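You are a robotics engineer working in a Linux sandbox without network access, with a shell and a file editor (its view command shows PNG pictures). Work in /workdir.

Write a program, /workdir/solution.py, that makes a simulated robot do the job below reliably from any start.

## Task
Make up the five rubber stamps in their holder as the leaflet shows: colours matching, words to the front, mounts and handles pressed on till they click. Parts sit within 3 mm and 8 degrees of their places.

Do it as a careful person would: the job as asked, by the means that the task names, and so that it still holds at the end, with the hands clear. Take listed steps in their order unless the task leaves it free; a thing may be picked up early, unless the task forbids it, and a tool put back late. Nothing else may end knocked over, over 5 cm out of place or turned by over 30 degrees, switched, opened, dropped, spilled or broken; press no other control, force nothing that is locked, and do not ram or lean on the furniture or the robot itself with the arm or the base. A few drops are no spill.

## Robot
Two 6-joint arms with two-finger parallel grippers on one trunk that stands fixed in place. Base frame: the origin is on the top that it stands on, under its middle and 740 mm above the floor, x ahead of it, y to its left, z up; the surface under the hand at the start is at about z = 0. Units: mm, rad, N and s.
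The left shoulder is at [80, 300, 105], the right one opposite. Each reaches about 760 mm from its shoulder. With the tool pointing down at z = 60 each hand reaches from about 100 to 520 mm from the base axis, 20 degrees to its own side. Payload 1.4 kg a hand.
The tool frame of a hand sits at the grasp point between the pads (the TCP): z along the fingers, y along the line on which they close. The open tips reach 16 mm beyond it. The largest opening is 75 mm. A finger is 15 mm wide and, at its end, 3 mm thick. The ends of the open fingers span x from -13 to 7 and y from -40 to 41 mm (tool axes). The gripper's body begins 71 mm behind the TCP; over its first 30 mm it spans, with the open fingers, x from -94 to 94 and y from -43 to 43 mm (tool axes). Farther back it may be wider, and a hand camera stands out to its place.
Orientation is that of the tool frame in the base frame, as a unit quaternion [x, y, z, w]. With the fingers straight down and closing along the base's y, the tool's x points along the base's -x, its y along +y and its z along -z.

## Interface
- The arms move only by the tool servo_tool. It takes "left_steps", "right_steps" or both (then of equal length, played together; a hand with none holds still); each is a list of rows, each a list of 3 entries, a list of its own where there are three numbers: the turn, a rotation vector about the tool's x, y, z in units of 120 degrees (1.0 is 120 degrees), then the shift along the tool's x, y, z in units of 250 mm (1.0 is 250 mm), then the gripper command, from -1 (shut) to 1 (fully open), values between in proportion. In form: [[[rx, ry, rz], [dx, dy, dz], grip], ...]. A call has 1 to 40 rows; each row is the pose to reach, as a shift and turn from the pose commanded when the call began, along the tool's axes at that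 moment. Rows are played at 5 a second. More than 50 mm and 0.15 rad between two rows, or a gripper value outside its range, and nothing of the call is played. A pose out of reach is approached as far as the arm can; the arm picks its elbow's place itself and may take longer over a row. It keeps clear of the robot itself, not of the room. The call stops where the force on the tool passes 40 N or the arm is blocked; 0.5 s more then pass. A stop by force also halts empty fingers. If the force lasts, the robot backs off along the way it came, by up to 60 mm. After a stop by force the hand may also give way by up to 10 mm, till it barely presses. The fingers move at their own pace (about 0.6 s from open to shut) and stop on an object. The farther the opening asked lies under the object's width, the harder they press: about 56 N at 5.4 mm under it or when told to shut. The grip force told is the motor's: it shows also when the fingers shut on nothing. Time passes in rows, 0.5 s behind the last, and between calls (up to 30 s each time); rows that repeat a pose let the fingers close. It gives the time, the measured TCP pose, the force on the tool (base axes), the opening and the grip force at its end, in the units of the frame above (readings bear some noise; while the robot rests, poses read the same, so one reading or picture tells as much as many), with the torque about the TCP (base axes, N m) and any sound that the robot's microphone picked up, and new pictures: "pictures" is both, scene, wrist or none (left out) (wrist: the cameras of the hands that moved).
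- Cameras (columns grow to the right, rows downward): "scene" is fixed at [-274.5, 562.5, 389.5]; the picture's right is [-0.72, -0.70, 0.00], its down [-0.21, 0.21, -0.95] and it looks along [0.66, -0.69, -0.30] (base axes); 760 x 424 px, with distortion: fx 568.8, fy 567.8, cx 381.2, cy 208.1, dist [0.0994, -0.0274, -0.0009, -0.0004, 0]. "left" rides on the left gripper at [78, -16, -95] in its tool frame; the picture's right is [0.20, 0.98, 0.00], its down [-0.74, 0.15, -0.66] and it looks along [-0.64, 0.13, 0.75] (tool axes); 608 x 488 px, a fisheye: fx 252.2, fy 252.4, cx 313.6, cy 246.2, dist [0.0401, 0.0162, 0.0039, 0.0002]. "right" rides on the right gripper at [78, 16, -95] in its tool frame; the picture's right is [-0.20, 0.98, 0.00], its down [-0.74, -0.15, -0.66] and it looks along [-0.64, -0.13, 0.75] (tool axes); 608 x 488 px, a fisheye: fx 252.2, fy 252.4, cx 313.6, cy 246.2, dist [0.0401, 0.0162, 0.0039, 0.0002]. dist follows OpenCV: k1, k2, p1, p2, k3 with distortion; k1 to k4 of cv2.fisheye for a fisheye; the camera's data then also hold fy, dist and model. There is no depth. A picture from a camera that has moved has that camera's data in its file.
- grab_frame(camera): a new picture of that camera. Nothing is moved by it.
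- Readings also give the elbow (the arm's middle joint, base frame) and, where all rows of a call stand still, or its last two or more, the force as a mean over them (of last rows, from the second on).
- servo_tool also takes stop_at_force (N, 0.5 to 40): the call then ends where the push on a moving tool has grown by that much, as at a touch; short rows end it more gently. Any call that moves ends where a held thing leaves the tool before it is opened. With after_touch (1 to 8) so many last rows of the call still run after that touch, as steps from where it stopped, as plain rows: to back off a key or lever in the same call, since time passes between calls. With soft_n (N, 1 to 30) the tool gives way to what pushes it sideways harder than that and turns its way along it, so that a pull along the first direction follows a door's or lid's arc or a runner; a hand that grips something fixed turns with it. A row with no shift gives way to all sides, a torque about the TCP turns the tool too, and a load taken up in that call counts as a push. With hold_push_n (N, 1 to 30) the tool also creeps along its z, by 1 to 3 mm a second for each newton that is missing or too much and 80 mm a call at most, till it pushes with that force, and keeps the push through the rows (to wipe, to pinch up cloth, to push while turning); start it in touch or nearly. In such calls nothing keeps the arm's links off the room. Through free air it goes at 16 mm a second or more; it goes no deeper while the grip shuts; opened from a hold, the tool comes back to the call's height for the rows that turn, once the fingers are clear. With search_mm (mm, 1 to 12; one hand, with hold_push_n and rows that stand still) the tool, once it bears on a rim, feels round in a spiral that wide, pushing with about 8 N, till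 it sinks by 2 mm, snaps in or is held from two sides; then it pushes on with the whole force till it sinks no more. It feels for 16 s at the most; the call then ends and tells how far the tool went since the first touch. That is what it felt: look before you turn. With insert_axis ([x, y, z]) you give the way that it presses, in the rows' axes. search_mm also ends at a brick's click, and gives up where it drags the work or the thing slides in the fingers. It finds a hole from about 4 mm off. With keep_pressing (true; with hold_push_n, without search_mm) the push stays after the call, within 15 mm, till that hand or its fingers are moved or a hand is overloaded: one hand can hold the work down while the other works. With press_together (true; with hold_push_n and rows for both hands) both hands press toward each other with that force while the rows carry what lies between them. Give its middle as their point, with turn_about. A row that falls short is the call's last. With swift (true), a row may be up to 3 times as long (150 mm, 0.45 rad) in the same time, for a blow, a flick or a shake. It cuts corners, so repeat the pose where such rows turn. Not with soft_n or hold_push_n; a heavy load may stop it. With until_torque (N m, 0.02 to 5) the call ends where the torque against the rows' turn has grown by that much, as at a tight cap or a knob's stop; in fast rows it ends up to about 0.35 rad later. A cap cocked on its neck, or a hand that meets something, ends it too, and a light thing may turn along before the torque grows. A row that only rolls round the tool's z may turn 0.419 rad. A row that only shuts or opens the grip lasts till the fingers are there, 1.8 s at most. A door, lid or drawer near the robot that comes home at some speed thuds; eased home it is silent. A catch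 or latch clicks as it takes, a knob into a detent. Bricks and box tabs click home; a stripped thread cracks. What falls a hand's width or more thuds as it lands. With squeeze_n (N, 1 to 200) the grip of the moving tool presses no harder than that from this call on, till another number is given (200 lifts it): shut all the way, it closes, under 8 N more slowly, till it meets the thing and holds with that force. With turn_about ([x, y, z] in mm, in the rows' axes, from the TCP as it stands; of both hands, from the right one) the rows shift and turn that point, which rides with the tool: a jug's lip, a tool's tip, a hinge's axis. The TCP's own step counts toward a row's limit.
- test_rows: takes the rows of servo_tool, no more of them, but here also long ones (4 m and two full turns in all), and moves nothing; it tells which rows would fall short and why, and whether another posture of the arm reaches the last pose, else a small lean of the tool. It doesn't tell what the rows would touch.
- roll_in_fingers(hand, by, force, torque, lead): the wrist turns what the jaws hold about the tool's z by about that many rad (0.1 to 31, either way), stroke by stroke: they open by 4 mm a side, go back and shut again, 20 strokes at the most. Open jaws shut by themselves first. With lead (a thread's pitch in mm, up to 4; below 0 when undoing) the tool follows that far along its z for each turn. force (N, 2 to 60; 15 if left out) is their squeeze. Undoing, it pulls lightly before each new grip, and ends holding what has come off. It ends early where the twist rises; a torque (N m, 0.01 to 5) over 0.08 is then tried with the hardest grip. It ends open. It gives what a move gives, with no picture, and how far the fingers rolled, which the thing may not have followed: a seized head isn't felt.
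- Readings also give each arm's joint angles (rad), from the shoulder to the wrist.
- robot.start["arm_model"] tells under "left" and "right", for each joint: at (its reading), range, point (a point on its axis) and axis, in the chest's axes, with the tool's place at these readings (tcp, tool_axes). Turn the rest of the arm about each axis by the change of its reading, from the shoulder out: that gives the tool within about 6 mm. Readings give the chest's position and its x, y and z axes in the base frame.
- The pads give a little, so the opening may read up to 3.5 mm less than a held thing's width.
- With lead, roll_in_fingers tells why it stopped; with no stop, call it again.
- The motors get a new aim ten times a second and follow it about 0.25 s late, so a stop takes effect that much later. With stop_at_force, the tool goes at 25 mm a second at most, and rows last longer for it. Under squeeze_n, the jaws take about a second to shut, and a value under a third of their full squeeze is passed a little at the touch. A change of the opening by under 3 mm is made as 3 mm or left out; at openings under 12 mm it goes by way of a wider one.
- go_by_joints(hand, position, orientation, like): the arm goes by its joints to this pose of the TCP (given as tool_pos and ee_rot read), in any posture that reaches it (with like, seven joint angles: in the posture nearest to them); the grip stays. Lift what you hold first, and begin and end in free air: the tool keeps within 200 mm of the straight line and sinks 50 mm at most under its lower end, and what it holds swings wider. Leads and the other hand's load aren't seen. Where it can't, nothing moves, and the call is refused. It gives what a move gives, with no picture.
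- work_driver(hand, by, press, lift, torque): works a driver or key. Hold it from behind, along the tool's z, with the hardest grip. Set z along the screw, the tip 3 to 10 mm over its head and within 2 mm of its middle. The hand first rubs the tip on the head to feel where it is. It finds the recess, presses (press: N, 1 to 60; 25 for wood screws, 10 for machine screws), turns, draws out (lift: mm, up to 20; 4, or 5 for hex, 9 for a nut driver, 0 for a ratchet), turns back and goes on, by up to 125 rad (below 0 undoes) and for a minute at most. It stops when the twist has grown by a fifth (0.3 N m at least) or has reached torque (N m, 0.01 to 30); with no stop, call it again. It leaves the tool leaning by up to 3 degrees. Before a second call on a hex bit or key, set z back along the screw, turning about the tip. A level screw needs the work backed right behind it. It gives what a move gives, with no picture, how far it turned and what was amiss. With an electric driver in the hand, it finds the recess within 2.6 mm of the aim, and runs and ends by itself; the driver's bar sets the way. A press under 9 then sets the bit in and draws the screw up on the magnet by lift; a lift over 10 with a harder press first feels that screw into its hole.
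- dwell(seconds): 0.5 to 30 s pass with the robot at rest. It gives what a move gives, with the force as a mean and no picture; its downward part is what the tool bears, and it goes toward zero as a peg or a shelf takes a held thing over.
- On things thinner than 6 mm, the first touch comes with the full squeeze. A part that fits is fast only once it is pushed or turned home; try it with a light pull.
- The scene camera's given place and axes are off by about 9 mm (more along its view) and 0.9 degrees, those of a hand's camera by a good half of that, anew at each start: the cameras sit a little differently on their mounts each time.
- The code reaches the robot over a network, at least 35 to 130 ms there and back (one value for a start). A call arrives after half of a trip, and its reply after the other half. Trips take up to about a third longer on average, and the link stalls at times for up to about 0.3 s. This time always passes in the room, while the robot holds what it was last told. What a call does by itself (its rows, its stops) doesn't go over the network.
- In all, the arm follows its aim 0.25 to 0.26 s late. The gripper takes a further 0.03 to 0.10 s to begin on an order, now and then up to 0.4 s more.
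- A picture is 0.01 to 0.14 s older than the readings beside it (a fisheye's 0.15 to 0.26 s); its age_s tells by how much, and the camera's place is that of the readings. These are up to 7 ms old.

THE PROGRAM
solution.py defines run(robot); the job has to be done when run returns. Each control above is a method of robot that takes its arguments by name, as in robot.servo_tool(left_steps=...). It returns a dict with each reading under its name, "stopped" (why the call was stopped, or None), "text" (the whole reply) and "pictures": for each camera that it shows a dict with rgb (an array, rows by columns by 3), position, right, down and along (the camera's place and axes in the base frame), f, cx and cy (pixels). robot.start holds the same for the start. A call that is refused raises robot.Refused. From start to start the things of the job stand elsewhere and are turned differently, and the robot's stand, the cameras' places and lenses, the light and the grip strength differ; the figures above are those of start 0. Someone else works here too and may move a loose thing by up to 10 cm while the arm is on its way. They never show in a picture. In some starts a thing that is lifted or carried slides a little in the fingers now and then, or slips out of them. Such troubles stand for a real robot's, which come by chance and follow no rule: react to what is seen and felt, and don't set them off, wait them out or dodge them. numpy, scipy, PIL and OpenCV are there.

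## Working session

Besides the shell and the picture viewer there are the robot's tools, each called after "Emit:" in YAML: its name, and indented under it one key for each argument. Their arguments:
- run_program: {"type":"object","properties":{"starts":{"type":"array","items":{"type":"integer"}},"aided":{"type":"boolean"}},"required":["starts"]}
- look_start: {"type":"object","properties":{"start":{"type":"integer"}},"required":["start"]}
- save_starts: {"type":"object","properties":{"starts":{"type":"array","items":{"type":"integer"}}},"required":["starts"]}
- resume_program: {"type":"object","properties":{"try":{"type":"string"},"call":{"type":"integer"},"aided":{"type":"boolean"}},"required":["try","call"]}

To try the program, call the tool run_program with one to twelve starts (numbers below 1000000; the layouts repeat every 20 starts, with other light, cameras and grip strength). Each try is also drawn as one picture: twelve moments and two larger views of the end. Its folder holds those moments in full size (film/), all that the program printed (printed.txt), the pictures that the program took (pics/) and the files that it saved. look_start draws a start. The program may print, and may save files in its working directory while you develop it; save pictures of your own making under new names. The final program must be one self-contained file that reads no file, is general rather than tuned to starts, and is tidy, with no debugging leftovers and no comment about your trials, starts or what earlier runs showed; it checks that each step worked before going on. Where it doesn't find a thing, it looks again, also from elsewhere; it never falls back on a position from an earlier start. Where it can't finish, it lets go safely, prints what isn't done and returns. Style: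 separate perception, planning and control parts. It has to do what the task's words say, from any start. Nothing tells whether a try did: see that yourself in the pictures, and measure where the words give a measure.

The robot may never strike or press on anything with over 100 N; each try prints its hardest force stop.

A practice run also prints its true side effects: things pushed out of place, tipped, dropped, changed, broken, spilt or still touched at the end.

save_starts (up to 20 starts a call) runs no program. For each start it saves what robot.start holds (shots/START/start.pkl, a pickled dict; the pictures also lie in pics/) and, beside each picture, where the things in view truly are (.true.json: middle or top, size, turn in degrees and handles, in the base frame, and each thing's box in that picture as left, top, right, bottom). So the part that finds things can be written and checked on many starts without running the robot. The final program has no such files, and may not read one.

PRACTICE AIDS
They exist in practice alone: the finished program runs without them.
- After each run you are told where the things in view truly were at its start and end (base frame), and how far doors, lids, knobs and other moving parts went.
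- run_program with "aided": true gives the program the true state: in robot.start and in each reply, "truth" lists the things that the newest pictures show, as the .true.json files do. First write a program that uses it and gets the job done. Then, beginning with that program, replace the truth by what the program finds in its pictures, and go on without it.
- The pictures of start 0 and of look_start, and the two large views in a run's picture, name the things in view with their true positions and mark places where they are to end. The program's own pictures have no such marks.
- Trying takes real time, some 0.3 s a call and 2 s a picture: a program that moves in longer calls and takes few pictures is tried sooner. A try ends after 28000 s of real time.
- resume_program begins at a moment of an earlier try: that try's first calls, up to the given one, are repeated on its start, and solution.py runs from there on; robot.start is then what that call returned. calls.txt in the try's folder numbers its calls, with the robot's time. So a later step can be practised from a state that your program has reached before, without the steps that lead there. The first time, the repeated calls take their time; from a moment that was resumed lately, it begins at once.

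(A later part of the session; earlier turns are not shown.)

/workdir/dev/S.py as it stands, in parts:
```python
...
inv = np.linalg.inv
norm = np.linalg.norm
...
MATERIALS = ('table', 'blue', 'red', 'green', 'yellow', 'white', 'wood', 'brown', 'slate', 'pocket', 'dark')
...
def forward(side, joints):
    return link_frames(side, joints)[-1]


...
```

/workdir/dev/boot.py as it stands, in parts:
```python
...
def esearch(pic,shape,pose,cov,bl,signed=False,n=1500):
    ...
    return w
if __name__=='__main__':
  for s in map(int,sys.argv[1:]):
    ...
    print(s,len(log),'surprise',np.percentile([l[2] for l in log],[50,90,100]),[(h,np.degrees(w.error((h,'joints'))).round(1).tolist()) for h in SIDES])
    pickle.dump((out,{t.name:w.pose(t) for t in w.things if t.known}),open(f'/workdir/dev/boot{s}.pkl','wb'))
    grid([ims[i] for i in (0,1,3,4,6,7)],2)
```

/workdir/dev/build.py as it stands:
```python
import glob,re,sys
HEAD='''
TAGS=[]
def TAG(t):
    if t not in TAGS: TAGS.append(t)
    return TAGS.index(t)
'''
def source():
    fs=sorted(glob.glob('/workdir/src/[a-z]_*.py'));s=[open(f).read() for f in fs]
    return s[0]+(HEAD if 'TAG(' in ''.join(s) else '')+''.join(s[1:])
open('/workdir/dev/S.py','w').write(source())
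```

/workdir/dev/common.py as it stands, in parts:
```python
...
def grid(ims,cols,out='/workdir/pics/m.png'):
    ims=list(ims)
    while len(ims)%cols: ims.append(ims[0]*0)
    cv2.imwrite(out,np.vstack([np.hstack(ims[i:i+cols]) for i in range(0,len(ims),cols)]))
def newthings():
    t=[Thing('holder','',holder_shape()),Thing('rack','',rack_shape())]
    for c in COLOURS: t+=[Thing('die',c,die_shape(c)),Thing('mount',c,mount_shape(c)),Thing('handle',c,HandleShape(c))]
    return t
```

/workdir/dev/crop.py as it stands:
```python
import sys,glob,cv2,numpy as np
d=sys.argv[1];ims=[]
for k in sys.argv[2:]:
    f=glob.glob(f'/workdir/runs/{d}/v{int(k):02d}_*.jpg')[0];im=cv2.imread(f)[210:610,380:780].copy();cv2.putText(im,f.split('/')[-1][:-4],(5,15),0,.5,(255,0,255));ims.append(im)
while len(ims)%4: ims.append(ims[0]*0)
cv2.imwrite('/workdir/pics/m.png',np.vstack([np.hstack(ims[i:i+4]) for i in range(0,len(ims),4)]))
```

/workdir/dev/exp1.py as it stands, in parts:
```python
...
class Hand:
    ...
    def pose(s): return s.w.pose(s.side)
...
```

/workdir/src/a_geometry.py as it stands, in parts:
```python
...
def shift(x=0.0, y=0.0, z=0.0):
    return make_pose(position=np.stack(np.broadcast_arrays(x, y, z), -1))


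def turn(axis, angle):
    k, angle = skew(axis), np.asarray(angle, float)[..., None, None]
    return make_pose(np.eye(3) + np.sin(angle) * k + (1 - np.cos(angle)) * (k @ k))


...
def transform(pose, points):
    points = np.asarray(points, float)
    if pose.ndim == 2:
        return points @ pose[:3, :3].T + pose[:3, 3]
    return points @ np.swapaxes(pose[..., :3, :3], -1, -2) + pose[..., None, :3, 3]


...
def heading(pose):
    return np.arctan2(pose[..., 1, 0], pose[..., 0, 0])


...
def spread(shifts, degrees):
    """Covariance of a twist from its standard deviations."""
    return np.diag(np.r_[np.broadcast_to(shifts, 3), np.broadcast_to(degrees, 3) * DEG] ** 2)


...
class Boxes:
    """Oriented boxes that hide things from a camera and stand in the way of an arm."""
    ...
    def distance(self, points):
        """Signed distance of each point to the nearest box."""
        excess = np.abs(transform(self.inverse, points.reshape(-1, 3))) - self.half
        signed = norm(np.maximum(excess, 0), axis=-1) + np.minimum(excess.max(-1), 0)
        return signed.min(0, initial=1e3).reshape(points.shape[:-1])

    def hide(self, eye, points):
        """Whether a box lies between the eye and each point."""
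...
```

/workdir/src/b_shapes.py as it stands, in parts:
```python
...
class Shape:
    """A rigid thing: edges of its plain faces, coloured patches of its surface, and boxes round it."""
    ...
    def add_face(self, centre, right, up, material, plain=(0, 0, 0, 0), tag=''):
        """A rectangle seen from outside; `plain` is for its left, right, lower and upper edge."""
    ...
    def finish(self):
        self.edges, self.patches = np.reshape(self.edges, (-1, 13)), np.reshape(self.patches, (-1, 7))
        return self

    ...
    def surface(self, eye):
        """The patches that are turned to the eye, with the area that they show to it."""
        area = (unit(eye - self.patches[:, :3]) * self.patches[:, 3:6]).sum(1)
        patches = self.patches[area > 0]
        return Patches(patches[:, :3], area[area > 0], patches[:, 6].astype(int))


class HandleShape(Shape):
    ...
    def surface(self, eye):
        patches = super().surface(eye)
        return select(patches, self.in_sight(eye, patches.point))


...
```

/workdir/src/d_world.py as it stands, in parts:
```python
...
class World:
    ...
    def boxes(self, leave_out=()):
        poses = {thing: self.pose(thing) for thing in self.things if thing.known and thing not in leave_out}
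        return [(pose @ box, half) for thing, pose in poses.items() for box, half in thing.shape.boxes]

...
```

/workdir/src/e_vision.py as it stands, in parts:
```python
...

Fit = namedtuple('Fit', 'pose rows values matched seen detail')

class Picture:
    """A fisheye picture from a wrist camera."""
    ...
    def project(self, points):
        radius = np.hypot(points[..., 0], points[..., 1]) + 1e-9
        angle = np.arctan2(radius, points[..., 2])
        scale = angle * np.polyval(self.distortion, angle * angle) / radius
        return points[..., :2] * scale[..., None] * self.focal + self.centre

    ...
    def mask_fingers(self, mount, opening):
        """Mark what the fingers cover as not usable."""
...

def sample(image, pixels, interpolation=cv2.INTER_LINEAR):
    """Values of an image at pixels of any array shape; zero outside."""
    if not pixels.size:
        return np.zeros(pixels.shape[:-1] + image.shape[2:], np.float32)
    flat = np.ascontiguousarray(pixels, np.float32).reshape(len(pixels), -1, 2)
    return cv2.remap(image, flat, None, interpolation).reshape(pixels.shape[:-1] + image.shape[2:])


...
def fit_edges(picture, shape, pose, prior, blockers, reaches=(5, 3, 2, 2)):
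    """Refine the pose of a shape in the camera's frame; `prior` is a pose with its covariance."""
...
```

Emit:
run_program:
  starts: [8,14]

```text
start 8: the program crashed; ended at 350 s after 247 calls; force stops 0; side effects: rs handle copy is still touched; picture: runs/011_start8/film.png
truly, at the start (base frame, mm): stamp holder middle [313.0, -199.0, 10.0], turned -90.0 degrees; blue stamp die middle [198.0, -47.0, 8.0], turned 48.0 degrees; red stamp die middle [476.0, 103.0, 8.0], turned -69.0 degrees; green stamp die middle [189.0, -210.0, 8.0], turned 125.0 degrees; yellow stamp die middle [273.0, 101.0, 8.0], turned 129.0 degrees; white stamp die middle [426.0, 213.0, 8.0], turned 116.0 degrees; received stamp mount middle [529.0, -459.0, 9.0], turned -125.0 degrees; blue stamp handle middle [409.0, -340.0, 35.0], turned -95.0 degrees; urgent stamp mount middle [401.0, -573.0, 9.0], turned -82.0 degrees; red stamp handle middle [426.0, -155.0, 35.0], turned -95.0 degrees; copy stamp mount middle [244.0, -513.0, 9.0], turned -69.0 degrees; green stamp handle middle [403.0, -402.0, 35.0], turned -95.0 degrees; paid stamp mount middle [441.0, -475.0, 9.0], turned -56.0 degrees; yellow stamp handle middle [421.0, -217.0, 35.0], turned -95.0 degrees; void stamp mount middle [307.0, -551.0, 9.0], turned -84.0 degrees; white stamp handle middle [415.0, -278.0, 35.0], turned -95.0 degrees
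truly, at the end (base frame, mm): stamp holder middle [313.0, -199.0, 10.0], turned -90.0 degrees; blue stamp die middle [198.0, -47.0, 8.0], turned 48.0 degrees; red stamp die middle [476.0, 103.0, 8.0], turned -69.0 degrees; green stamp die middle [313.0, -215.0, 24.0], turned -90.0 degrees; yellow stamp die middle [273.0, 101.0, 8.0], turned 129.0 degrees; white stamp die middle [426.0, 213.0, 8.0], turned 116.0 degrees; received stamp mount middle [529.0, -459.0, 9.0], turned -125.0 degrees; blue stamp handle middle [408.0, -340.0, 35.0], turned -96.0 degrees; urgent stamp mount middle [401.0, -573.0, 9.0], turned -82.0 degrees; red stamp handle middle [426.0, -155.0, 35.0], turned -96.0 degrees; copy stamp mount middle [297.0, -214.0, 35.0], turned -90.0 degrees; green stamp handle middle [401.0, -401.0, 60.0], turned -95.0 degrees; paid stamp mount middle [441.0, -475.0, 9.0], turned -56.0 degrees; yellow stamp handle middle [420.0, -217.0, 35.0], turned -96.0 degrees; void stamp mount middle [307.0, -551.0, 9.0], turned -84.0 degrees; white stamp handle middle [414.0, -278.0, 35.0], turned -96.0 degrees
 119, 170, 1), ('green mount', 47, 52, 0), ('green die', 46, 57, 2)]
in hand [ 0.36  1.92  1.98  0.63 -0.69  0.02] 43.0
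 look 20 over [('holder', 184, 217, 1), ('green mount', 40, 52, 2), ('green handle', 56, 56, 2)]
 look 21 hover [('holder', 169, 212, 2), ('green mount', 45, 52, 3), ('green die', 31, 39, 10), ('green handle', 50, 52, 2)]
 look 22 hover [('holder', 160, 208, 2), ('green mount', 41, 52, 2), ('green handle', 51, 53, 3)]
  rel [-1.26 -1.67  6.7   0.09 -0.    0.29] [ 0.35  2.68  1.37  1.53 -0.47 -0.2 ] [ 312.61 -198.55]
  rel [-1.26 -1.14  4.55  0.64  1.29 -0.4 ]
  > search t 324.9 F [-0.6, -0.9, 8.7] None ['the right tool went since the first touch: [0.1, -0.4, -0.1]', 'head pan, tilt: [-0.176, 0.834]']
  > dwell t 326.0 F [-1.2, -0.5, 9.2] None ['head pan, tilt: [-0.176, 0.834]']
  rel [-1.26 -1.14  4.55  0.64  1.29 -0.4 ]
  jaw 54 54.1 0.1 
  > open t 327.1 F [0.1, -0.4, 2.4] None ['head pan, tilt: [-0.176, 0.834]']
  jaw 75 75.0 0.1 
 look 23 left [('holder', 152, 201, 1), ('green handle', 38, 40, 1)]
  rel [-0.  0.  0. -0.  0.  0.]
 look 24 left [('holder', 166, 182, 1), ('green handle', 51, 54, 3)]
  rel [ 0.  0.  0. -0.  0. -0.]
== green handle
 look 25 far [('holder', 49, 49, 4), ('green handle', 30, 45, 1)]
 look 26 near [('holder', 38, 38, 2)]
  jaw 41 41.0 0.0 
 look 27 around [('holder', 29, 30, 1), ('green handle', 35, 58, 5)]
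  jaw None 25.2 57.5 
 look 28 lifted [('holder', 40, 40, 1), ('green handle', 32, 41, 3)]
in hand [-0.54 -1.08  1.3  -0.32  0.48 -0.12] 25.2
Traceback (most recent call last):
  File "/workdir/dev/exp1.py", line 43, in run
    try: job(robot,w,a,T,H,col)
         ~~~^^^^^^^^^^^^^^^^^^^
  File "/workdir/dev/exp2.py", line 31, in job
    a.go(up(a.pose(),125-a.pose()[2,3]));a.route(goal(40));w.unsettle(t,spread(.5,1));a.look('over')
    ~~~~^^^^^^^^^^^^^^^^^^^^^^^^^^^^^^^^
  File "/workdir/dev/exp1.py", line 14, in go
    q=s.w.joints_for(s.side,M);assert joint_room(q)>0,(q,M);G=forward(s.side,q)
                                      ^^^^^^^^^^^^^^^
AssertionError: (array([-0.25,  0.6 ,  1.05,  1.57,  1.58, -0.21]), array([[  -1.  ,    0.08,   -0.01,  401.92],
       [   0.08,    1.  ,    0.  , -401.25],
       [   0.01,    0.  ,   -1.  ,  125.  ],
       [   0.  ,    0.  ,    0.  ,    1.  ]]))

start 14: the program crashed; ended at 158 s after 134 calls; force stops 0; side effects: none; picture: runs/011_start14/film.png
truly, at the start (base frame, mm): stamp holder middle [324.0, -185.0, 10.0], turned -89.0 degrees; blue stamp die middle [348.0, 87.0, 8.0], turned 28.0 degrees; red stamp die middle [399.0, 166.0, 8.0], turned -102.0 degrees; green stamp die middle [480.0, -308.0, 8.0], turned -65.0 degrees; yellow stamp die middle [254.0, 191.0, 8.0], turned -119.0 degrees; white stamp die middle [241.0, -217.0, 8.0], turned 15.0 degrees; received stamp mount middle [533.0, -472.0, 9.0], turned -114.0 degrees; blue stamp handle middle [407.0, -304.0, 35.0], turned -92.0 degrees; urgent stamp mount middle [422.0, -627.0, 9.0], turned -72.0 degrees; red stamp handle middle [461.0, -10.0, 11.0], turned 101.0 degrees; copy stamp mount middle [225.0, -471.0, 9.0], turned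 -114.0 degrees; green stamp handle middle [406.0, -366.0, 35.0], turned -92.0 degrees; paid stamp mount middle [369.0, -461.0, 9.0], turned -66.0 degrees; yellow stamp handle middle [411.0, -180.0, 35.0], turned -92.0 degrees; void stamp mount middle [440.0, -468.0, 9.0], turned -89.0 degrees; white stamp handle middle [409.0, -242.0, 35.0], turned -92.0 degrees
truly, at the end (base frame, mm): stamp holder middle [324.0, -185.0, 10.0], turned -89.0 degrees; blue stamp die middle [348.0, 87.0, 8.0], turned 28.0 degrees; red stamp die middle [399.0, 166.0, 8.0], turned -102.0 degrees; green stamp die middle [480.0, -308.0, 8.0], turned -65.0 degrees; yellow stamp die middle [254.0, 191.0, 8.0], turned -119.0 degrees; white stamp die middle [241.0, -217.0, 8.0], turned 15.0 degrees; received stamp mount middle [533.0, -472.0, 9.0], turned -114.0 degrees; blue stamp handle middle [407.0, -304.0, 35.0], turned -92.0 degrees; urgent stamp mount middle [422.0, -627.0, 9.0], turned -72.0 degrees; red stamp handle middle [461.0, -10.0, 11.0], turned 101.0 degrees; copy stamp mount middle [225.0, -471.0, 9.0], turned -114.0 degrees; green stamp handle middle [406.0, -366.0, 35.0], turned -92.0 degrees; paid stamp mount middle [369.0, -461.0, 9.0], turned -66.0 degrees; yellow stamp handle middle [411.0, -180.0, 35.0], turned -92.0 degrees; void stamp mount middle [440.0, -468.0, 9.0], turned -89.0 degrees; white stamp handle middle [409.0, -242.0, 35.0], turned -92.0 degrees
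 look 0 survey [('finger', 73, 74, None), ('holder', 222, 238, 9), ('green handle', 54, 54, 2)]
 look 1 survey [('finger', 74, 74, None), ('holder', 220, 238, 8), ('green mount', 49, 56, 3), ('green handle', 53, 56, 2)]
 look 2 survey [('finger', 73, 74, None), ('holder', 223, 227, 4), ('green mount', 56, 60, 1), ('green handle', 55, 56, 2)]
 look 3 survey [('finger', 72, 74, None), ('holder', 186, 218, 2)]
== green die
Traceback (most recent call last):
  File "/workdir/dev/exp1.py", line 43, in run
    try: job(robot,w,a,T,H,col)
         ~~~^^^^^^^^^^^^^^^^^^^
  File "/workdir/dev/exp2.py", line 25, in job
    a.grip=1.;M=w.pose(t)@G;a.route(up(M,125-M[2,3]) if kind!='handle' else up(M,60));w.unsettle(t,spread((1,1,0),(0,0,1)));a.look('far')
                            ~~~~~~~^^^^^^^^^^^^^^^^^^^^^^^^^^^^^^^^^^^^^^^^^^^^^^^^^^
  File "/workdir/dev/exp1.py", line 18, in route
    q=s.w.joints_for(s.side,M);assert joint_room(q)>0,(q,M)
                                      ^^^^^^^^^^^^^^^
AssertionError: (array([ 0.03,  0.75,  0.78,  1.54,  1.59, -0.4 ]), array([[  -0.91,   -0.42,    0.  ,  480.  ],
       [  -0.42,    0.91,    0.  , -308.  ],
       [  -0.  ,    0.  ,   -1.  ,  125.  ],
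       [   0.  ,    0.  ,    0.  ,    1.  ]]))
```

```bash
cd /workdir; sed 's/stopped in row.*/STOP/;s/, .head pan.*//' runs/011_start8/printed.txt | sed -n '5,52p' | cut -c1-200; python dev/crop.py 011_start8 9 10 13 17 19 21 22 23; python - <<'E'
import pickle,numpy as np
np.set_printoptions(precision=2,suppress=True,linewidth=200)
for s in (8,14):
    fr=pickle.load(open(f'/workdir/runs/011_start{s}/fr.pkl','rb'));c,q,q2=(np.degrees([f[i] for f in fr]) for i in range(3));F=np.array([f[3] for f in fr])
    print('creep',abs(q2-q).max(0))
    e=c-q;dc=np.diff(c,axis=0);dq=np.diff(q2,axis=0);e=e[1:]
    for j in range(5):
        big=abs(dq[:,j])>.12
        print(s,j,'n',big.sum(),'up',e[big&(dq[:,j]>0),j].mean().round(2),e[big&(dq[:,j]>0),j].std().round(2),'down',e[big&(dq[:,j]<0),j].mean().round(2),e[big&(dq[:,j]<0),j].std().round(2),'stuck range',e[~big,j].min().round(2),e[~big,j].max().round(2))
    if s==8:
        for j in(0,1,2): print(np.c_[dc[:22,j],dq[:22,j],e[:22,j]].T)
E
```

```text
== green die
 look 4 far [('holder', 159, 186, 3), ('green die', 32, 36, 2)]
 look 5 near [('holder', 117, 141, 2), ('green die', 47, 48, 3)]
  jaw 40 40.0 0.1 
 look 6 around [('holder', 77, 92, 2), ('green die', 45, 48, 2)]
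  jaw None 24.8 57.1 
 look 7 lifted [('holder', 100, 120, 1), ('green die', 19, 27, 0)]
in hand [-1.01  0.28  1.31 -0.13 -0.86 -0.27] 24.8
 look 8 over [('holder', 93, 93, 3), ('green die', 25, 28, 0)]
 look 9 hover [('holder', 84, 85, 2), ('green die', 25, 27, 1)]
 look 10 hover [('holder', 87, 89, 1), ('green die', 26, 27, 1)]
  rel [ 0.75  2.18  7.71  0.27  0.23 -0.02] [-0.81 -0.32  1.51 -0.18 -0.47  0.16] [ 312.76 -198.82]
  rel [1.35 1.52 4.62 4.48 2.97 0.35]
  > search t 201.5 F [1.7, 1.6, 6.8] None ['the right tool went since the first touch: [-1.7, -0.3, 0.1]'
 look 11 hover [('holder', 86, 88, 2), ('green die', 24, 27, 1)]
  rel [2.3  0.71 7.83 0.22 0.05 0.26] [-0.98 -0.48  1.31 -0.22 -0.46  0.77] [ 312.74 -198.85]
  rel [2.17 4.62 4.94 3.43 2.53 0.26]
  > search t 223.9 F [0.3, 2.6, 5.1] None ['the right tool went since the first touch: [1.1, 0.5, 0.7]'
 look 12 hover [('holder', 85, 86, 1), ('green die', 25, 27, 0)]
  rel [-1.34 -1.54  8.   -0.3  -0.32  0.5 ] [-1.01 -0.48  1.24 -0.65 -0.38  1.23] [ 312.71 -198.83]
  rel [-1.37 -0.28  2.02  0.9   0.27  0.96]
  > search t 246.6 F [1.2, 1.2, 8.2] None ['the right tool went since the first touch: [-0.1, -0.1, 0.3]'
 look 13 hover [('holder', 88, 88, 1), ('green die', 26, 27, 0)]
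  rel [-1.12 -0.94  8.2  -0.51  0.28  0.18] [-1.1  -0.48  1.15 -1.12 -0.36  1.49] [ 312.74 -198.87]
  rel [-0.86  0.12  1.97  0.73  0.19  0.12]
  > search t 269.3 F [-0.5, 0.5, 7.9] None ['the right tool went since the first touch: [-0.2, -0.1, 0.2]'
  > dwell t 270.3 F [-1.2, 0.1, 7.5] None ['head pan, tilt: [-0.176, 0.834]']
  rel [-1.08  0.06  2.01  0.89  0.19  0.12]
  jaw 36 35.9 0.0 
  > open t 271.5 F [0.0, 0.8, 7.8] None ['head pan, tilt: [-0.176, 0.834]']
  jaw 75 75.0 0.1 
 look 14 left [('holder', 149, 153, 1), ('green die', 38, 48, 5)]
  rel [-0.15 -0.01 -0.37 -0.37 -0.16 -0.06]
 look 15 left [('holder', 160, 160, 0), ('green die', 34, 36, 6)]
  rel [-0.14 -0.03 -0.5  -0.45 -0.22 -0.05]
== green mount
 look 16 far [('holder', 173, 207, 9), ('green mount', 53, 59, 1), ('green handle', 49, 52, 6)]
 look 17 near [('holder', 88, 137, 5), ('green mount', 59, 69, 2), ('green handle', 33, 33, 1), ('green die', 44, 57, 3)]
  jaw 58 58.0 0.1 
 look 18 around [('green mount', 70, 77, 2), ('green die', 46, 56, 3)]
  jaw None 43.0 56.9 
 look 19 lifted [('holder', 119, 170, 1), ('green mount', 47, 52, 0), ('green die', 46, 57, 2)]
in hand [ 0.36  1.92  1.98  0.63 -0.69  0.02] 43.0
 look 20 over [('holder', 184, 217, 1), ('green mount', 40, 52, 2), ('green handle', 56, 56, 2)]
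 look 21 hover [('holder', 169, 212, 2), ('green mount', 45, 52, 3), ('green die', 31, 39, 10), ('green handle', 50, 52, 2)]
 look 22 hover [('holder', 160, 208, 2), ('green mount', 41, 52, 2), ('green handle', 51, 53, 3)]
  rel [-1.26 -1.67  6.7   0.09 -0.    0.29] [ 0.35  2.68  1.37  1.53 -0.47 -0.2 ] [ 312.61 -198.55]
  rel [-1.26 -1.14  4.55  0.64  1.29 -0.4 ]
creep [0.13 0.13 0.1  0.14 0.09 0.16]
8 0 n 44 up 0.48 0.09 down 0.32 0.12 stuck range 0.17 0.61
8 1 n 25 up -0.01 0.2 down -0.59 0.15 stuck range -0.83 0.15
8 2 n 45 up 0.36 0.12 down -0.13 0.19 stuck range -0.36 0.51
8 3 n 45 up 0.38 0.13 down 0.05 0.1 stuck range -0.06 0.62
8 4 n 4 up -0.07 0.0 down 0.04 0.07 stuck range -0.13 0.13
[[ 0.23  0.24 -0.12 -0.03 -0.07 -0.02  1.16 -0.22 -0.06 -0.77 -0.13 -0.15 -0.22 -0.3   0.04  0.09  0.2  -0.46 -1.    0.17  0.23  0.34]
 [ 0.06  0.16 -0.1  -0.07 -0.07 -0.03  0.94 -0.14  0.   -0.65  0.01 -0.19 -0.43 -0.22  0.    0.06  0.12 -0.24 -1.    0.05  0.15  0.29]
 [ 0.25  0.33  0.3   0.34  0.35  0.36  0.57  0.5   0.44  0.32  0.17  0.2   0.42  0.34  0.33  0.41  0.49  0.26  0.27  0.39  0.41  0.53]]
[[-0.22 -0.14  0.25 -0.07  0.14 -0.36  0.1  -0.33 -0.02  0.76  2.21 -0.36 -0.26 -0.34  0.04 -0.06 -0.24  0.03 -0.53 -0.04 -0.26  0.27]
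 [-0.02 -0.08  0.07  0.05  0.09 -0.07 -0.04 -0.05 -0.    0.08  2.33 -0.07  0.01 -0.19 -0.01 -0.01 -0.32 -0.01 -0.41 -0.17 -0.2  -0.06]
 [-0.14 -0.19 -0.02 -0.14 -0.09 -0.4  -0.24 -0.51 -0.53  0.15  0.03 -0.27 -0.52 -0.67 -0.6  -0.68 -0.6  -0.52 -0.68 -0.55 -0.68 -0.29]]
[[ 0.16  0.01 -0.9   0.23 -0.03  0.49 -1.22  0.57  0.12 -0.61 -3.36  0.6   0.63  0.59  0.64  0.08  0.45 -0.43  1.07  0.18  0.43  0.42]
 [ 0.02  0.17 -0.5  -0.04 -0.21  0.29 -0.47  0.01 -0.02 -0.1  -3.55  0.02  0.6   0.64  0.63  0.01  0.58  0.01  0.38  0.37  0.4   0.4 ]
 [ 0.11 -0.05 -0.45 -0.19 -0.01  0.21 -0.56  0.    0.12 -0.36 -0.18  0.41  0.44  0.39  0.39  0.47  0.33 -0.17  0.58  0.38  0.47  0.44]]
creep [0.26 0.11 0.24 0.21 0.15 0.14]
14 0 n 49 up 0.57 0.19 down 0.4 0.18 stuck range 0.04 0.79
14 1 n 31 up 0.41 0.26 down 0.01 0.19 stuck range -0.49 0.68
14 2 n 44 up 0.2 0.23 down -0.34 0.17 stuck range -0.46 0.64
14 3 n 42 up 0.15 0.14 down -0.15 0.12 stuck range -0.52 0.27
14 4 n 7 up -0.14 0.07 down 0.02 0.04 stuck range -0.22 0.14
```

View /workdir/pics/m.png

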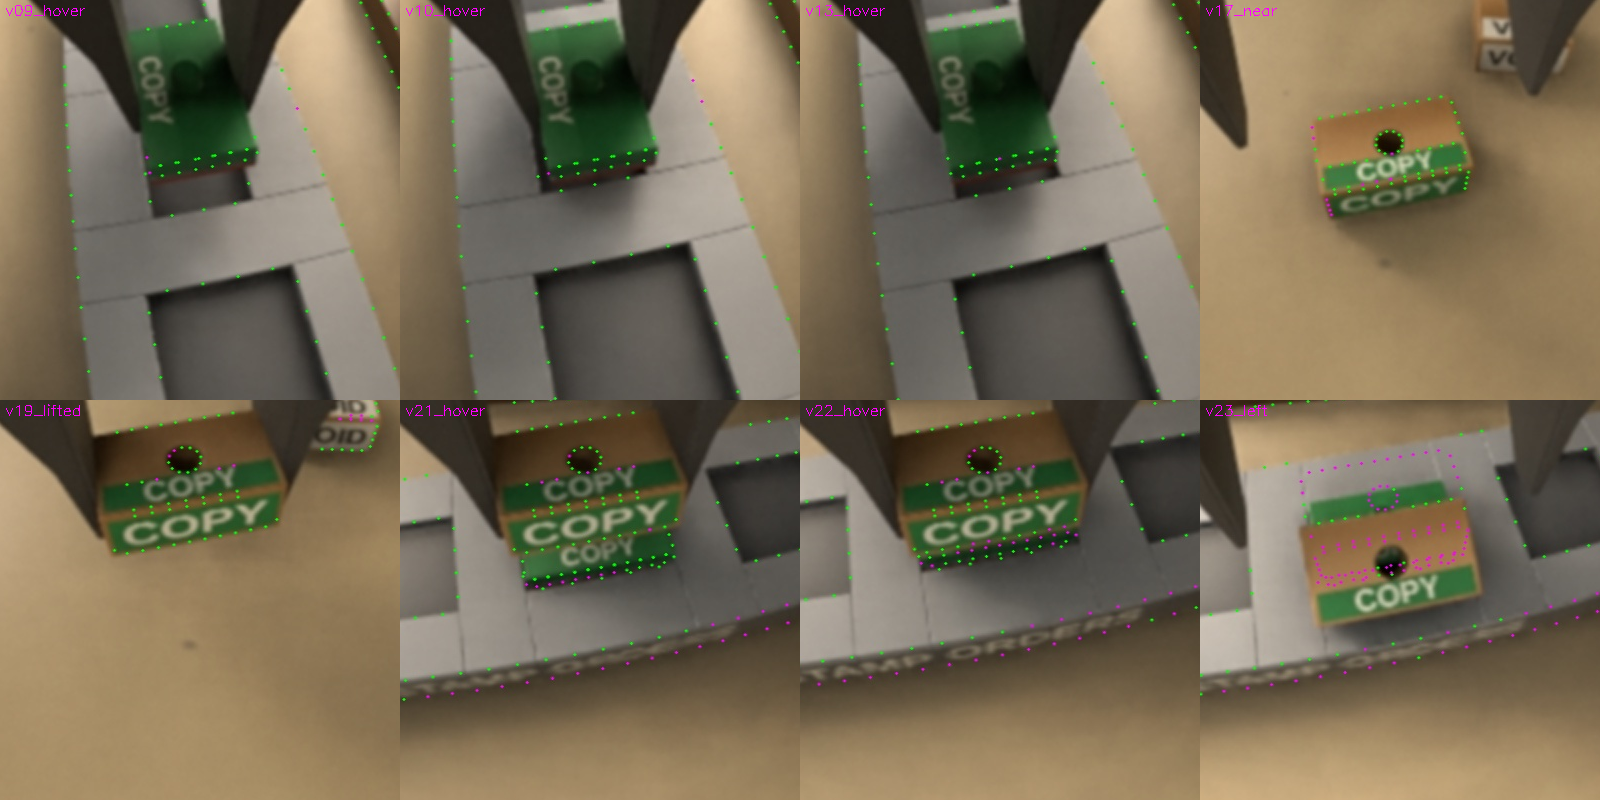

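```bash
cd /workdir
python - <<'E'
import pickle,numpy as np,sys
sys.path.insert(0,'dev')
from common import *
for s in (8,14):
    fr=pickle.load(open(f'/workdir/runs/011_start{s}/fr.pkl','rb'));c,q,q2=(np.array([f[i] for f in fr]) for i in range(3))
    P,P1,P2=(forward('right',x)[:,:3,3] for x in(c,q,q2));i=np.arange(90)
    cr=norm(P2-P1,axis=1);print('creep 1 row',cr[(i%3==0)&~((i%2==1)&(i>45))]);print('creep 4 rows',cr[(i%3==0)&(i%2==1)&(i>45)])
    e=np.degrees(c-q2)
    for j in range(4):
        o=np.argsort(q2[:,j]);dq=np.r_[0,np.diff(np.degrees(q2[:,j]))]
        # fit play operator + cogging
        best=None
        for w in np.arange(0,.5,.02):
            x=np.degrees(c[0,j]);xs=[]
            for v in np.degrees(c[:,j]): x=min(max(x,v-w),v+w);xs.append(x)
            r=np.degrees(q2[:,j])-np.array(xs)
            if best is None or r.std()<best[0]:best=(r.std(),w,r)
        r=best[2]-best[2].mean();print(s,j,'w',best[1],'res',best[0].round(3),'autocorr',(r[1:]*r[:-1]).mean()/r.var(),'by pos',(r[o][1:]*r[o][:-1]).mean()/r.var())
E
```

```text
creep 1 row [0.1  0.   0.1  0.1  0.1  0.75 0.2  0.42 0.   0.22 0.1  0.68 0.1  0.17 0.58 0.1  0.   0.   0.37 0.32 0.14 0.14 0.1 ]
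creep 4 rows [0.1 0.  0.1 0.  0.1 0.  0.1]
8 0 w 0.08 res 0.104 autocorr 0.48713565572433437 by pos 0.09567712450321751
8 1 w 0.32 res 0.127 autocorr 0.759983724042562 by pos 0.3184925164476792
8 2 w 0.24 res 0.139 autocorr 0.6397259059549342 by pos 0.41528722400192314
8 3 w 0.24 res 0.115 autocorr 0.5009619356922324 by pos 0.35729126467607636
creep 1 row [0.   0.91 0.14 0.1  0.14 0.46 0.1  0.64 0.1  0.14 0.14 0.22 0.   0.95 0.1  0.33 0.14 0.   1.   0.1  0.14 0.46 0.1 ]
creep 4 rows [0.1  0.   0.14 0.1  0.   0.   0.1 ]
14 0 w 0.16 res 0.159 autocorr 0.6397164459819608 by pos 0.09453345765019264
14 1 w 0.34 res 0.167 autocorr 0.7788018835309106 by pos 0.30645655871688166
14 2 w 0.32 res 0.184 autocorr 0.6405582114194411 by pos 0.42639383451059665
14 3 w 0.16 res 0.124 autocorr 0.5050265566519332 by pos 0.11727024661973741
```

```bash
cd /workdir; python - <<'E'
s=open('src/e_vision.py').read()
s=s.replace('''

def sample(image''','''
    def relate_to_table(self, camera, boxes):
        """Express every pixel's colour against that of the bare table round it, whatever the light."""
        size = self.rgb.shape[1::-1]
        colour = np.log(self.rgb + 6) @ COLOUR_AXES
        coarse = cv2.resize(colour, None, fx=1 / 8, fy=1 / 8, interpolation=cv2.INTER_AREA)
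        eye, rays = camera[:3, 3], self.rays[4::8, 4::8] @ camera[:3, :3].T
        spots = eye + rays * (eye[2] / np.maximum(-rays[..., 2:], 1e-3))
        bare = cv2.erode(self.usable, np.ones((9, 9)))[4::8, 4::8] > 0
        bare &= (norm(spots - WORK_CENTRE, axis=-1) < 800) & ~boxes.hide(eye, spots.reshape(-1, 3)).reshape(bare.shape)
        likely = bare * np.exp(-(norm(spots - WORK_CENTRE, axis=-1) / 500) ** 4) / (1 + np.exp((coarse[..., 1] + 0.1) / 0.04))
        table = np.array([np.quantile(channel.ravel(), 0.5, weights=likely.ravel() + 1e-9, method='inverted_cdf')
                          for channel in np.moveaxis(coarse, -1, 0)])
        for tolerance, width in (((0.06, 0.12, 0.8), 5.0), ((0.04, 0.07, 0.35), 2.5)):
            weight = (bare * np.exp(-0.5 * (((coarse - table) / tolerance) ** 2).sum(-1)))[..., None]
            total = cv2.GaussianBlur(np.dstack([(coarse - table) * weight, weight]), (0, 0), width)
            table = table + total[..., :3] / (total[..., 3:] + 0.02)
        self.colour = (colour - cv2.resize(table, size, interpolation=cv2.INTER_LINEAR)).astype(np.float32)


def sample(image''',1)
s=s.replace('''Fit = namedtuple''','''COLOUR_AXES = np.array([(1, -1, 0), (0, -1, 1), (1 / 3, 1 / 3, 1 / 3)], np.float32).T
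WORK_CENTRE = np.array([320.0, -150, 0])

Fit = namedtuple''',1)
open('src/e_vision.py','w').write(s)
E
python dev/build.py; cat > dev/mat.py <<'E'
from common import *
TH={t.name:t for t in newthings()}
def views():
    for s in (20,21,25,27,29,32,33,35,36,37,38,39):
        out,poses=pickle.load(open(f'/workdir/dev/boot{s}.pkl','rb'))
        for k,(h,p,C,mo,wd) in enumerate(out): yield (s,k),h,p,C,mo,wd,poses
def tinted(pic):
    lg=pic.colour@inv(COLOUR_AXES);return np.clip(np.exp(lg)*[170,150,115],0,255).astype(np.uint8)[:380][::-1,::-1,::-1].copy()
if __name__=='__main__':
  D={m:[] for m in MATERIALS};ims=[]
  for key,h,p,C,mo,wd,poses in views():
    pic=Picture(p);pic.mask_fingers(mo,wd);Ci=inv(C)
    allb={n:[(P@b,hf) for b,hf in TH[n].shape.boxes] for n,P in poses.items()}
    pic.relate_to_table(C,Boxes([]))
    if key[1] in(1,7): ims.append(cv2.resize(tinted(pic)*(pic.usable[:380][::-1,::-1,None]*.5+.5),None,fx=.66,fy=.66,interpolation=cv2.INTER_AREA))
    if key[0] in(21,27,33) and h=='left': continue
    for n,P in poses.items():
        O=Ci@P
        if norm(O[:3,3])>480: continue
        pa=TH[n].shape.surface(inv(O)[:3,3]);W=transform(P,pa.point)
        uv=pic.project(transform(O,pa.point));ok=(sample(pic.usable,uv)>.9)&~Boxes([b for m in allb if m!=n for b in allb[m]]).hide(C[:3,3],W)
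        col=sample(pic.colour,uv)
        for c,a,m in zip(col[ok],pa.area[ok],pa.material[ok]): D[MATERIALS[m]].append(np.r_[c,a/pa.area.sum(),'die mount handle holder rack'.split().index(TH[n].kind)])
    W=np.c_[np.random.uniform(100,550,150),np.random.uniform(-600,250,150),np.zeros(150)];uv=pic.project(transform(Ci,W))
    B=Boxes(sum(allb.values(),[]));ok=(sample(pic.usable,uv)>.9)&~B.hide(C[:3,3],W)&(B.distance(W)>3)&(transform(inv(poses['rack']),W)[:,1]<40)
    D['table']+=[np.r_[c,1,0] for c in sample(pic.colour,uv)[ok]]
  pickle.dump(D,open('/workdir/dev/mat.pkl','wb'));grid(ims[:20],4)
E
time python dev/mat.py
```

```text
[ WARN:0@8.502] global loadsave.cpp:1063 imwrite_ Unsupported depth image for selected encoder is fallbacked to CV_8U.

real	0m8.824s
user	0m8.736s
sys	0m0.292s
```

View /workdir/pics/m.png

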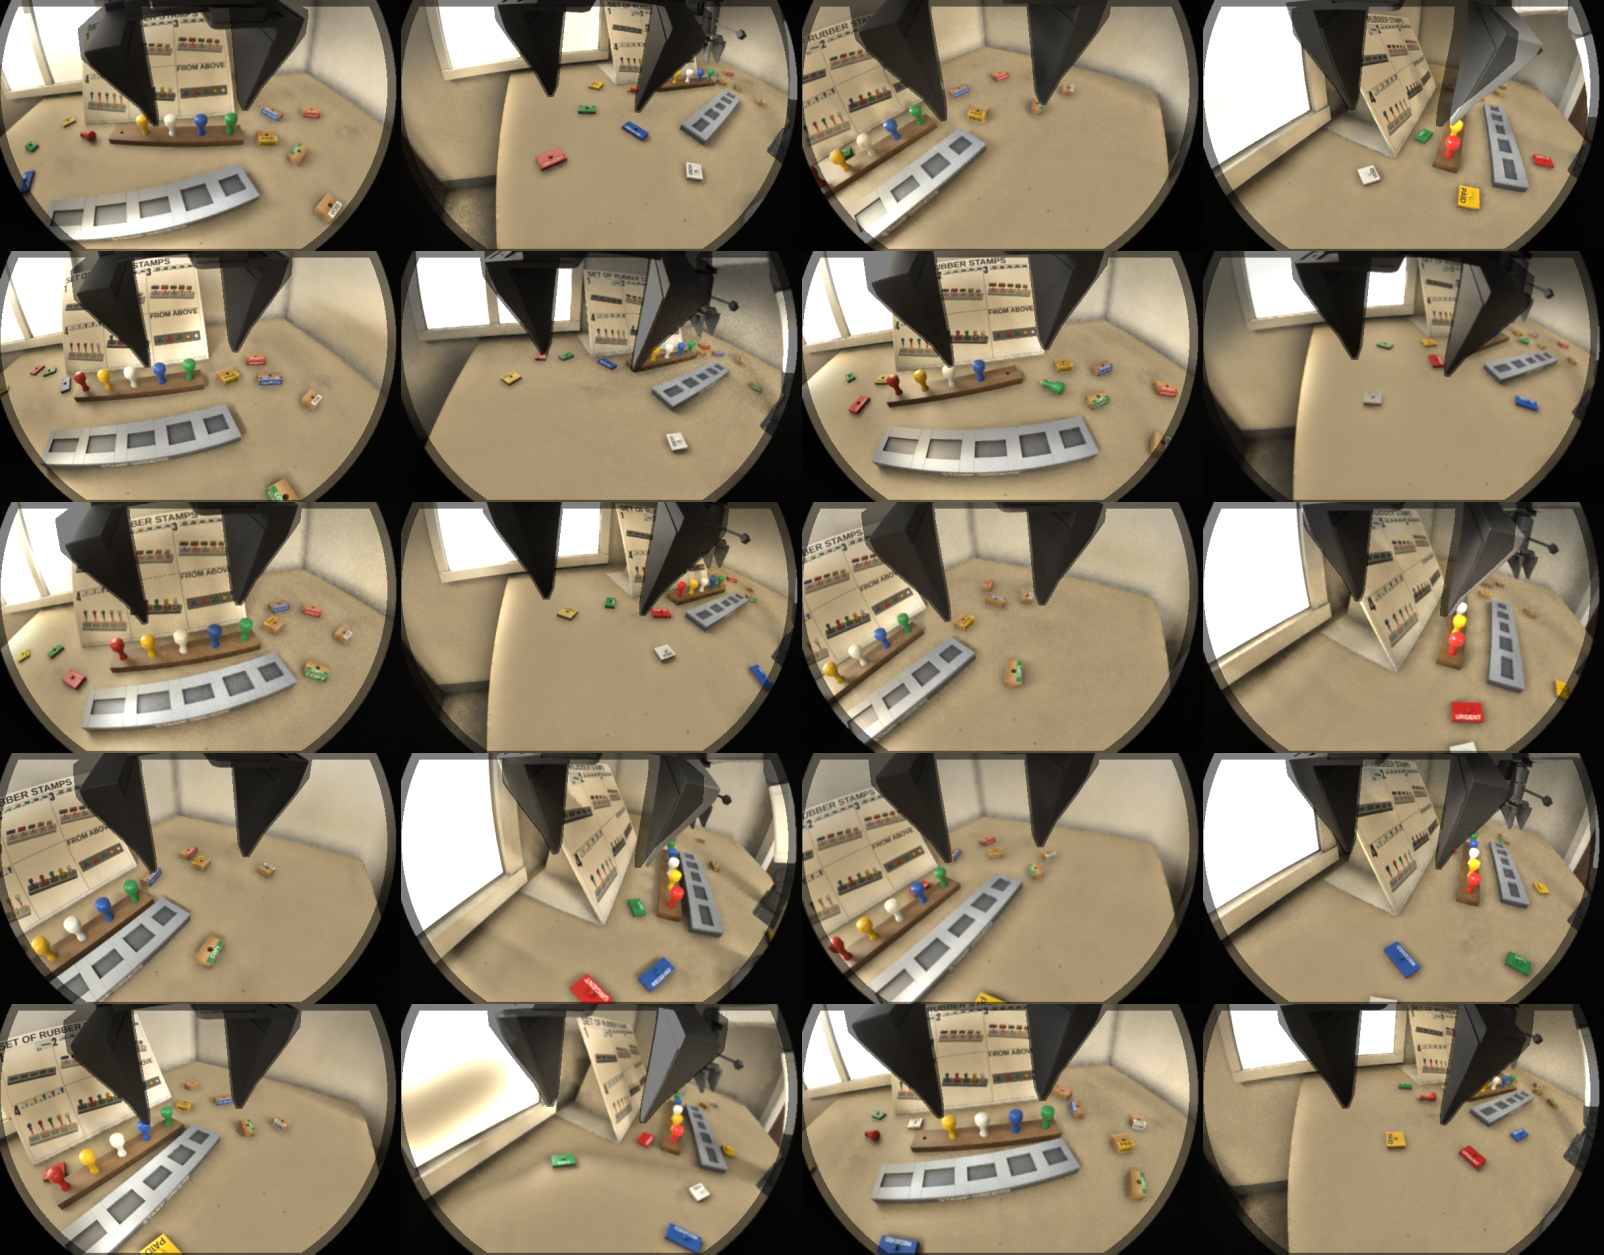

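```bash
cd /workdir; cat > dev/mat2.py <<'E'
from common import *
D=pickle.load(open('/workdir/dev/mat.pkl','rb'))
col=dict(table=(120,160,180),blue=(255,80,0),red=(0,0,255),green=(0,180,0),yellow=(0,220,255),white=(255,255,255),wood=(40,120,230),brown=(20,50,120),slate=(220,170,150),pocket=(160,90,120),dark=(90,90,90))
A=np.zeros((800,800,3),np.uint8);B=A.copy();rng=np.random.default_rng(0);pts=[]
for m,d in D.items():
    d=np.array(d);w=d[:,3]/d[:,3].sum();d=d[rng.choice(len(d),1500,p=w)];pts+=[(m,x) for x in d]
    print(m,np.percentile(d[:,:3],[10,50,90],axis=0).T.round(2).tolist())
for i in rng.permutation(len(pts)):
    m,x=pts[i]
    if m=='dark':continue
    cv2.circle(A,(int(370+x[0]*280),int(400-x[1]*280)),1,col[m],-1)
    if abs(x[0])<.5 and abs(x[1])<.6: cv2.circle(B,(int(400+x[1]*650),int(330-x[2]*300)),1,col[m],-1)
cv2.imwrite('/workdir/pics/m.png',np.hstack([A,B]))
E
python dev/mat2.py
```

```text
table [[-0.01, 0.0, 0.01], [-0.02, -0.0, 0.01], [-0.12, 0.01, 0.06]]
blue [[-0.57, -0.36, -0.11], [0.34, 0.64, 0.8], [-0.72, -0.4, -0.0]]
red [[0.31, 0.88, 1.23], [-0.11, 0.04, 0.14], [-1.14, -0.53, -0.02]]
green [[-0.91, -0.65, -0.27], [-0.39, -0.29, -0.08], [-0.78, -0.46, -0.09]]
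yellow [[0.01, 0.11, 0.17], [-1.31, -0.82, -0.26], [-0.71, -0.22, 0.12]]
white [[-0.09, -0.07, -0.02], [0.04, 0.12, 0.17], [-0.16, 0.23, 0.51]]
wood [[0.08, 0.13, 0.17], [-0.26, -0.17, -0.09], [-0.44, -0.18, 0.0]]
brown [[0.05, 0.14, 0.21], [-0.26, -0.13, 0.01], [-1.1, -0.46, -0.15]]
slate [[-0.13, -0.11, -0.05], [0.11, 0.22, 0.25], [-0.43, 0.21, 0.42]]
pocket [[-0.14, -0.12, -0.08], [0.16, 0.23, 0.26], [-0.54, -0.32, -0.01]]
dark [[-0.0, 0.06, 0.21], [-0.15, -0.0, 0.1], [-1.02, -0.52, -0.18]]
```

View /workdir/pics/m.png

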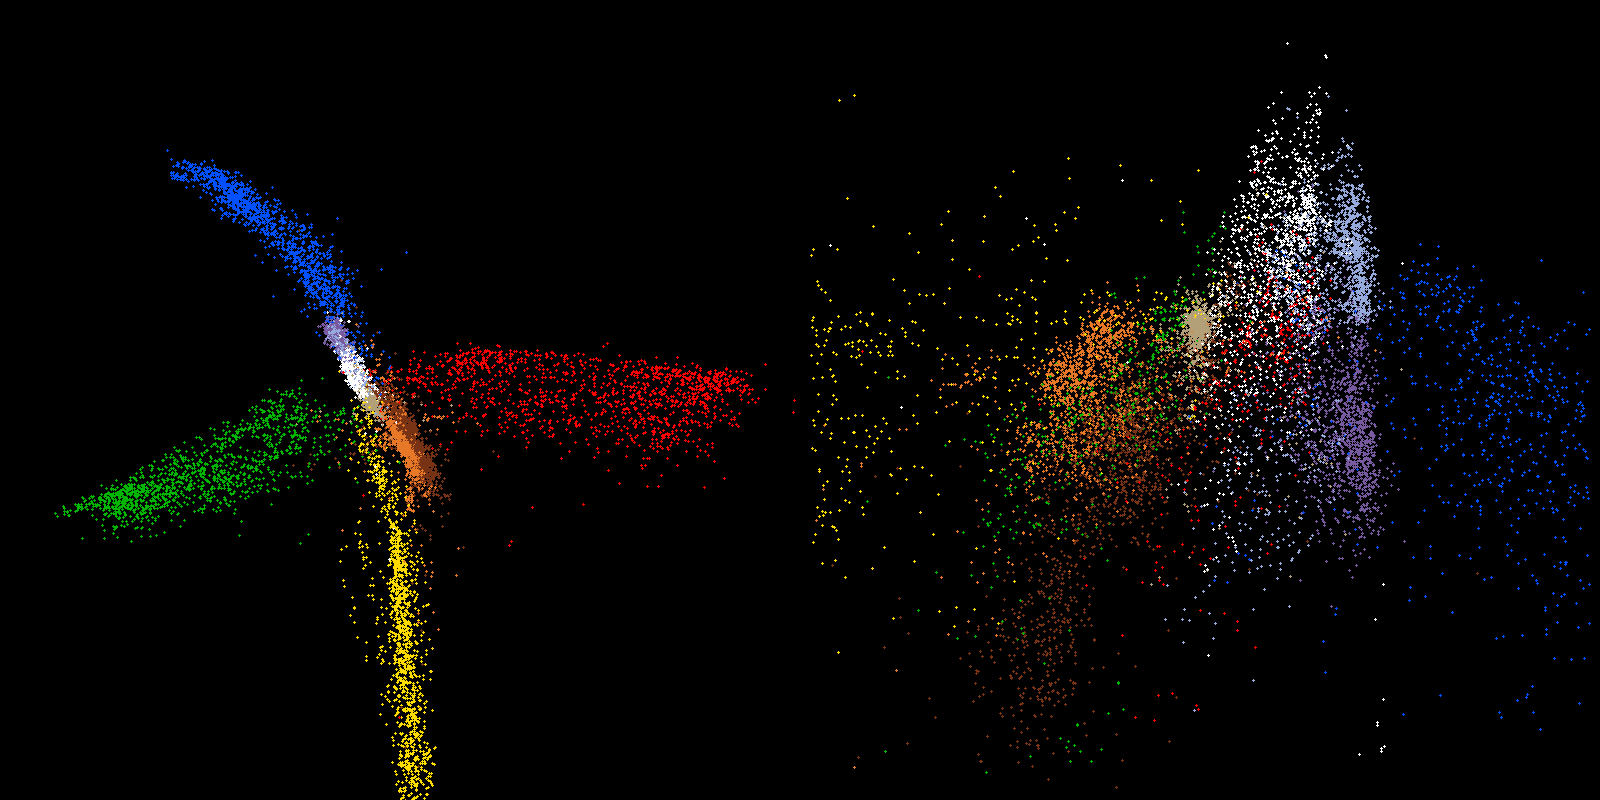

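```bash
cd /workdir; cat > dev/lf.py <<'E'
from boot import *
SH=shift(0,-96.5,0)@turn(X,63.2*DEG)
def leaf():
    s=Shape(15.);u=SH[:3,1];s.add_face(SH[:3,3]+u*148.5,X*210,u*148.5,'white',(6,6,5,5),'sheet');return s.finish()
sh=leaf();ims=[]
for s in (20,25,27,29,37,21,32,33,35,36,38,39):
    out,poses=pickle.load(open(f'/workdir/dev/boot{s}.pkl','rb'));R=poses['rack'];yaw=-90 if heading(R)<-70*DEG else -45
    best=None
    for k in (1,0,5):
        h,p,C,mo,wd=out[k];pic=Picture(p);pic.mask_fingers(mo,wd)
        P0=shift(*transform(R,[-40,175,0]))@turn(Z,yaw*DEG);cov=spread((45,35,.1),(.1,.1,4))
        bl=Boxes([]);O=esearch(pic,sh,inv(C)@P0,cov,bl,n=3000);f=fit_edges(pic,sh,O,(inv(C)@P0,cov),bl)
        if f and (best is None or f.matched>best[0].matched): best=(f,pic,C)
    f,pic,C=best;W=C@f.pose;print(s,f.matched,f.seen,W[:2,3],heading(W)/DEG,'in rack',transform(inv(R),W[:3,3]),heading(R)/DEG)
    x,y=np.meshgrid(np.arange(-230,230,.9),np.arange(315,-20,-.9));im=sample(pic.rgb,pic.project(transform(f.pose@SH,np.dstack([x,y,0*x]))),cv2.INTER_CUBIC)
    ims.append(np.clip(im*230/np.percentile(im,80),0,255).astype(np.uint8)[...,::-1])
grid(ims[:9],3)
E
python dev/lf.py
```

```text
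20 58 85 [ 615.17 -195.58] -91.9064372535239 in rack [-69.7  164.53  -0.01] -97.91913759737919
25 67 86 [ 621.29 -138.14] -90.47309610544822 in rack [-24.15 184.24   0.05] -88.84986192614709
27 59 86 [ 637.49 -231.25] -90.66431434712541 in rack [ 55.99 188.1    0.29] -83.01778288384855
29 58 88 [ 565.75 -213.23] -88.91899466252367 in rack [-52.8  165.15  -0.03] -90.31568718683285
37 62 85 [ 635.96 -232.12] -90.13063749652692 in rack [-44.   218.66  -0.  ] -91.7871818194726
21 24 30 [467.42 154.62] -45.25655750086138 in rack [-61.52 205.37   0.03] -45.825625442407706
32 37 52 [487.03 116.21] -40.18684881662004 in rack [ 17.79 170.73   0.11] -39.45117125188589
33 46 69 [472.02  74.91] -45.05671844606516 in rack [  1.03 220.08   0.14] -44.89696088321084
35 41 68 [496.05  96.56] -44.6133890867616 in rack [-25.05 216.48   0.02] -41.33703027584875
36 44 66 [560.28 -16.45] -47.10498567487779 in rack [ 27.83 217.44   0.22] -44.89747292920563
38 26 48 [ 475.15 -132.34] -40.46011453509035 in rack [79.8  71.58  0.21] -40.43885239241917
39 34 51 [507.68 110.25] -43.280108339619034 in rack [ 32.57 268.33   0.05] -39.73938008681575
```

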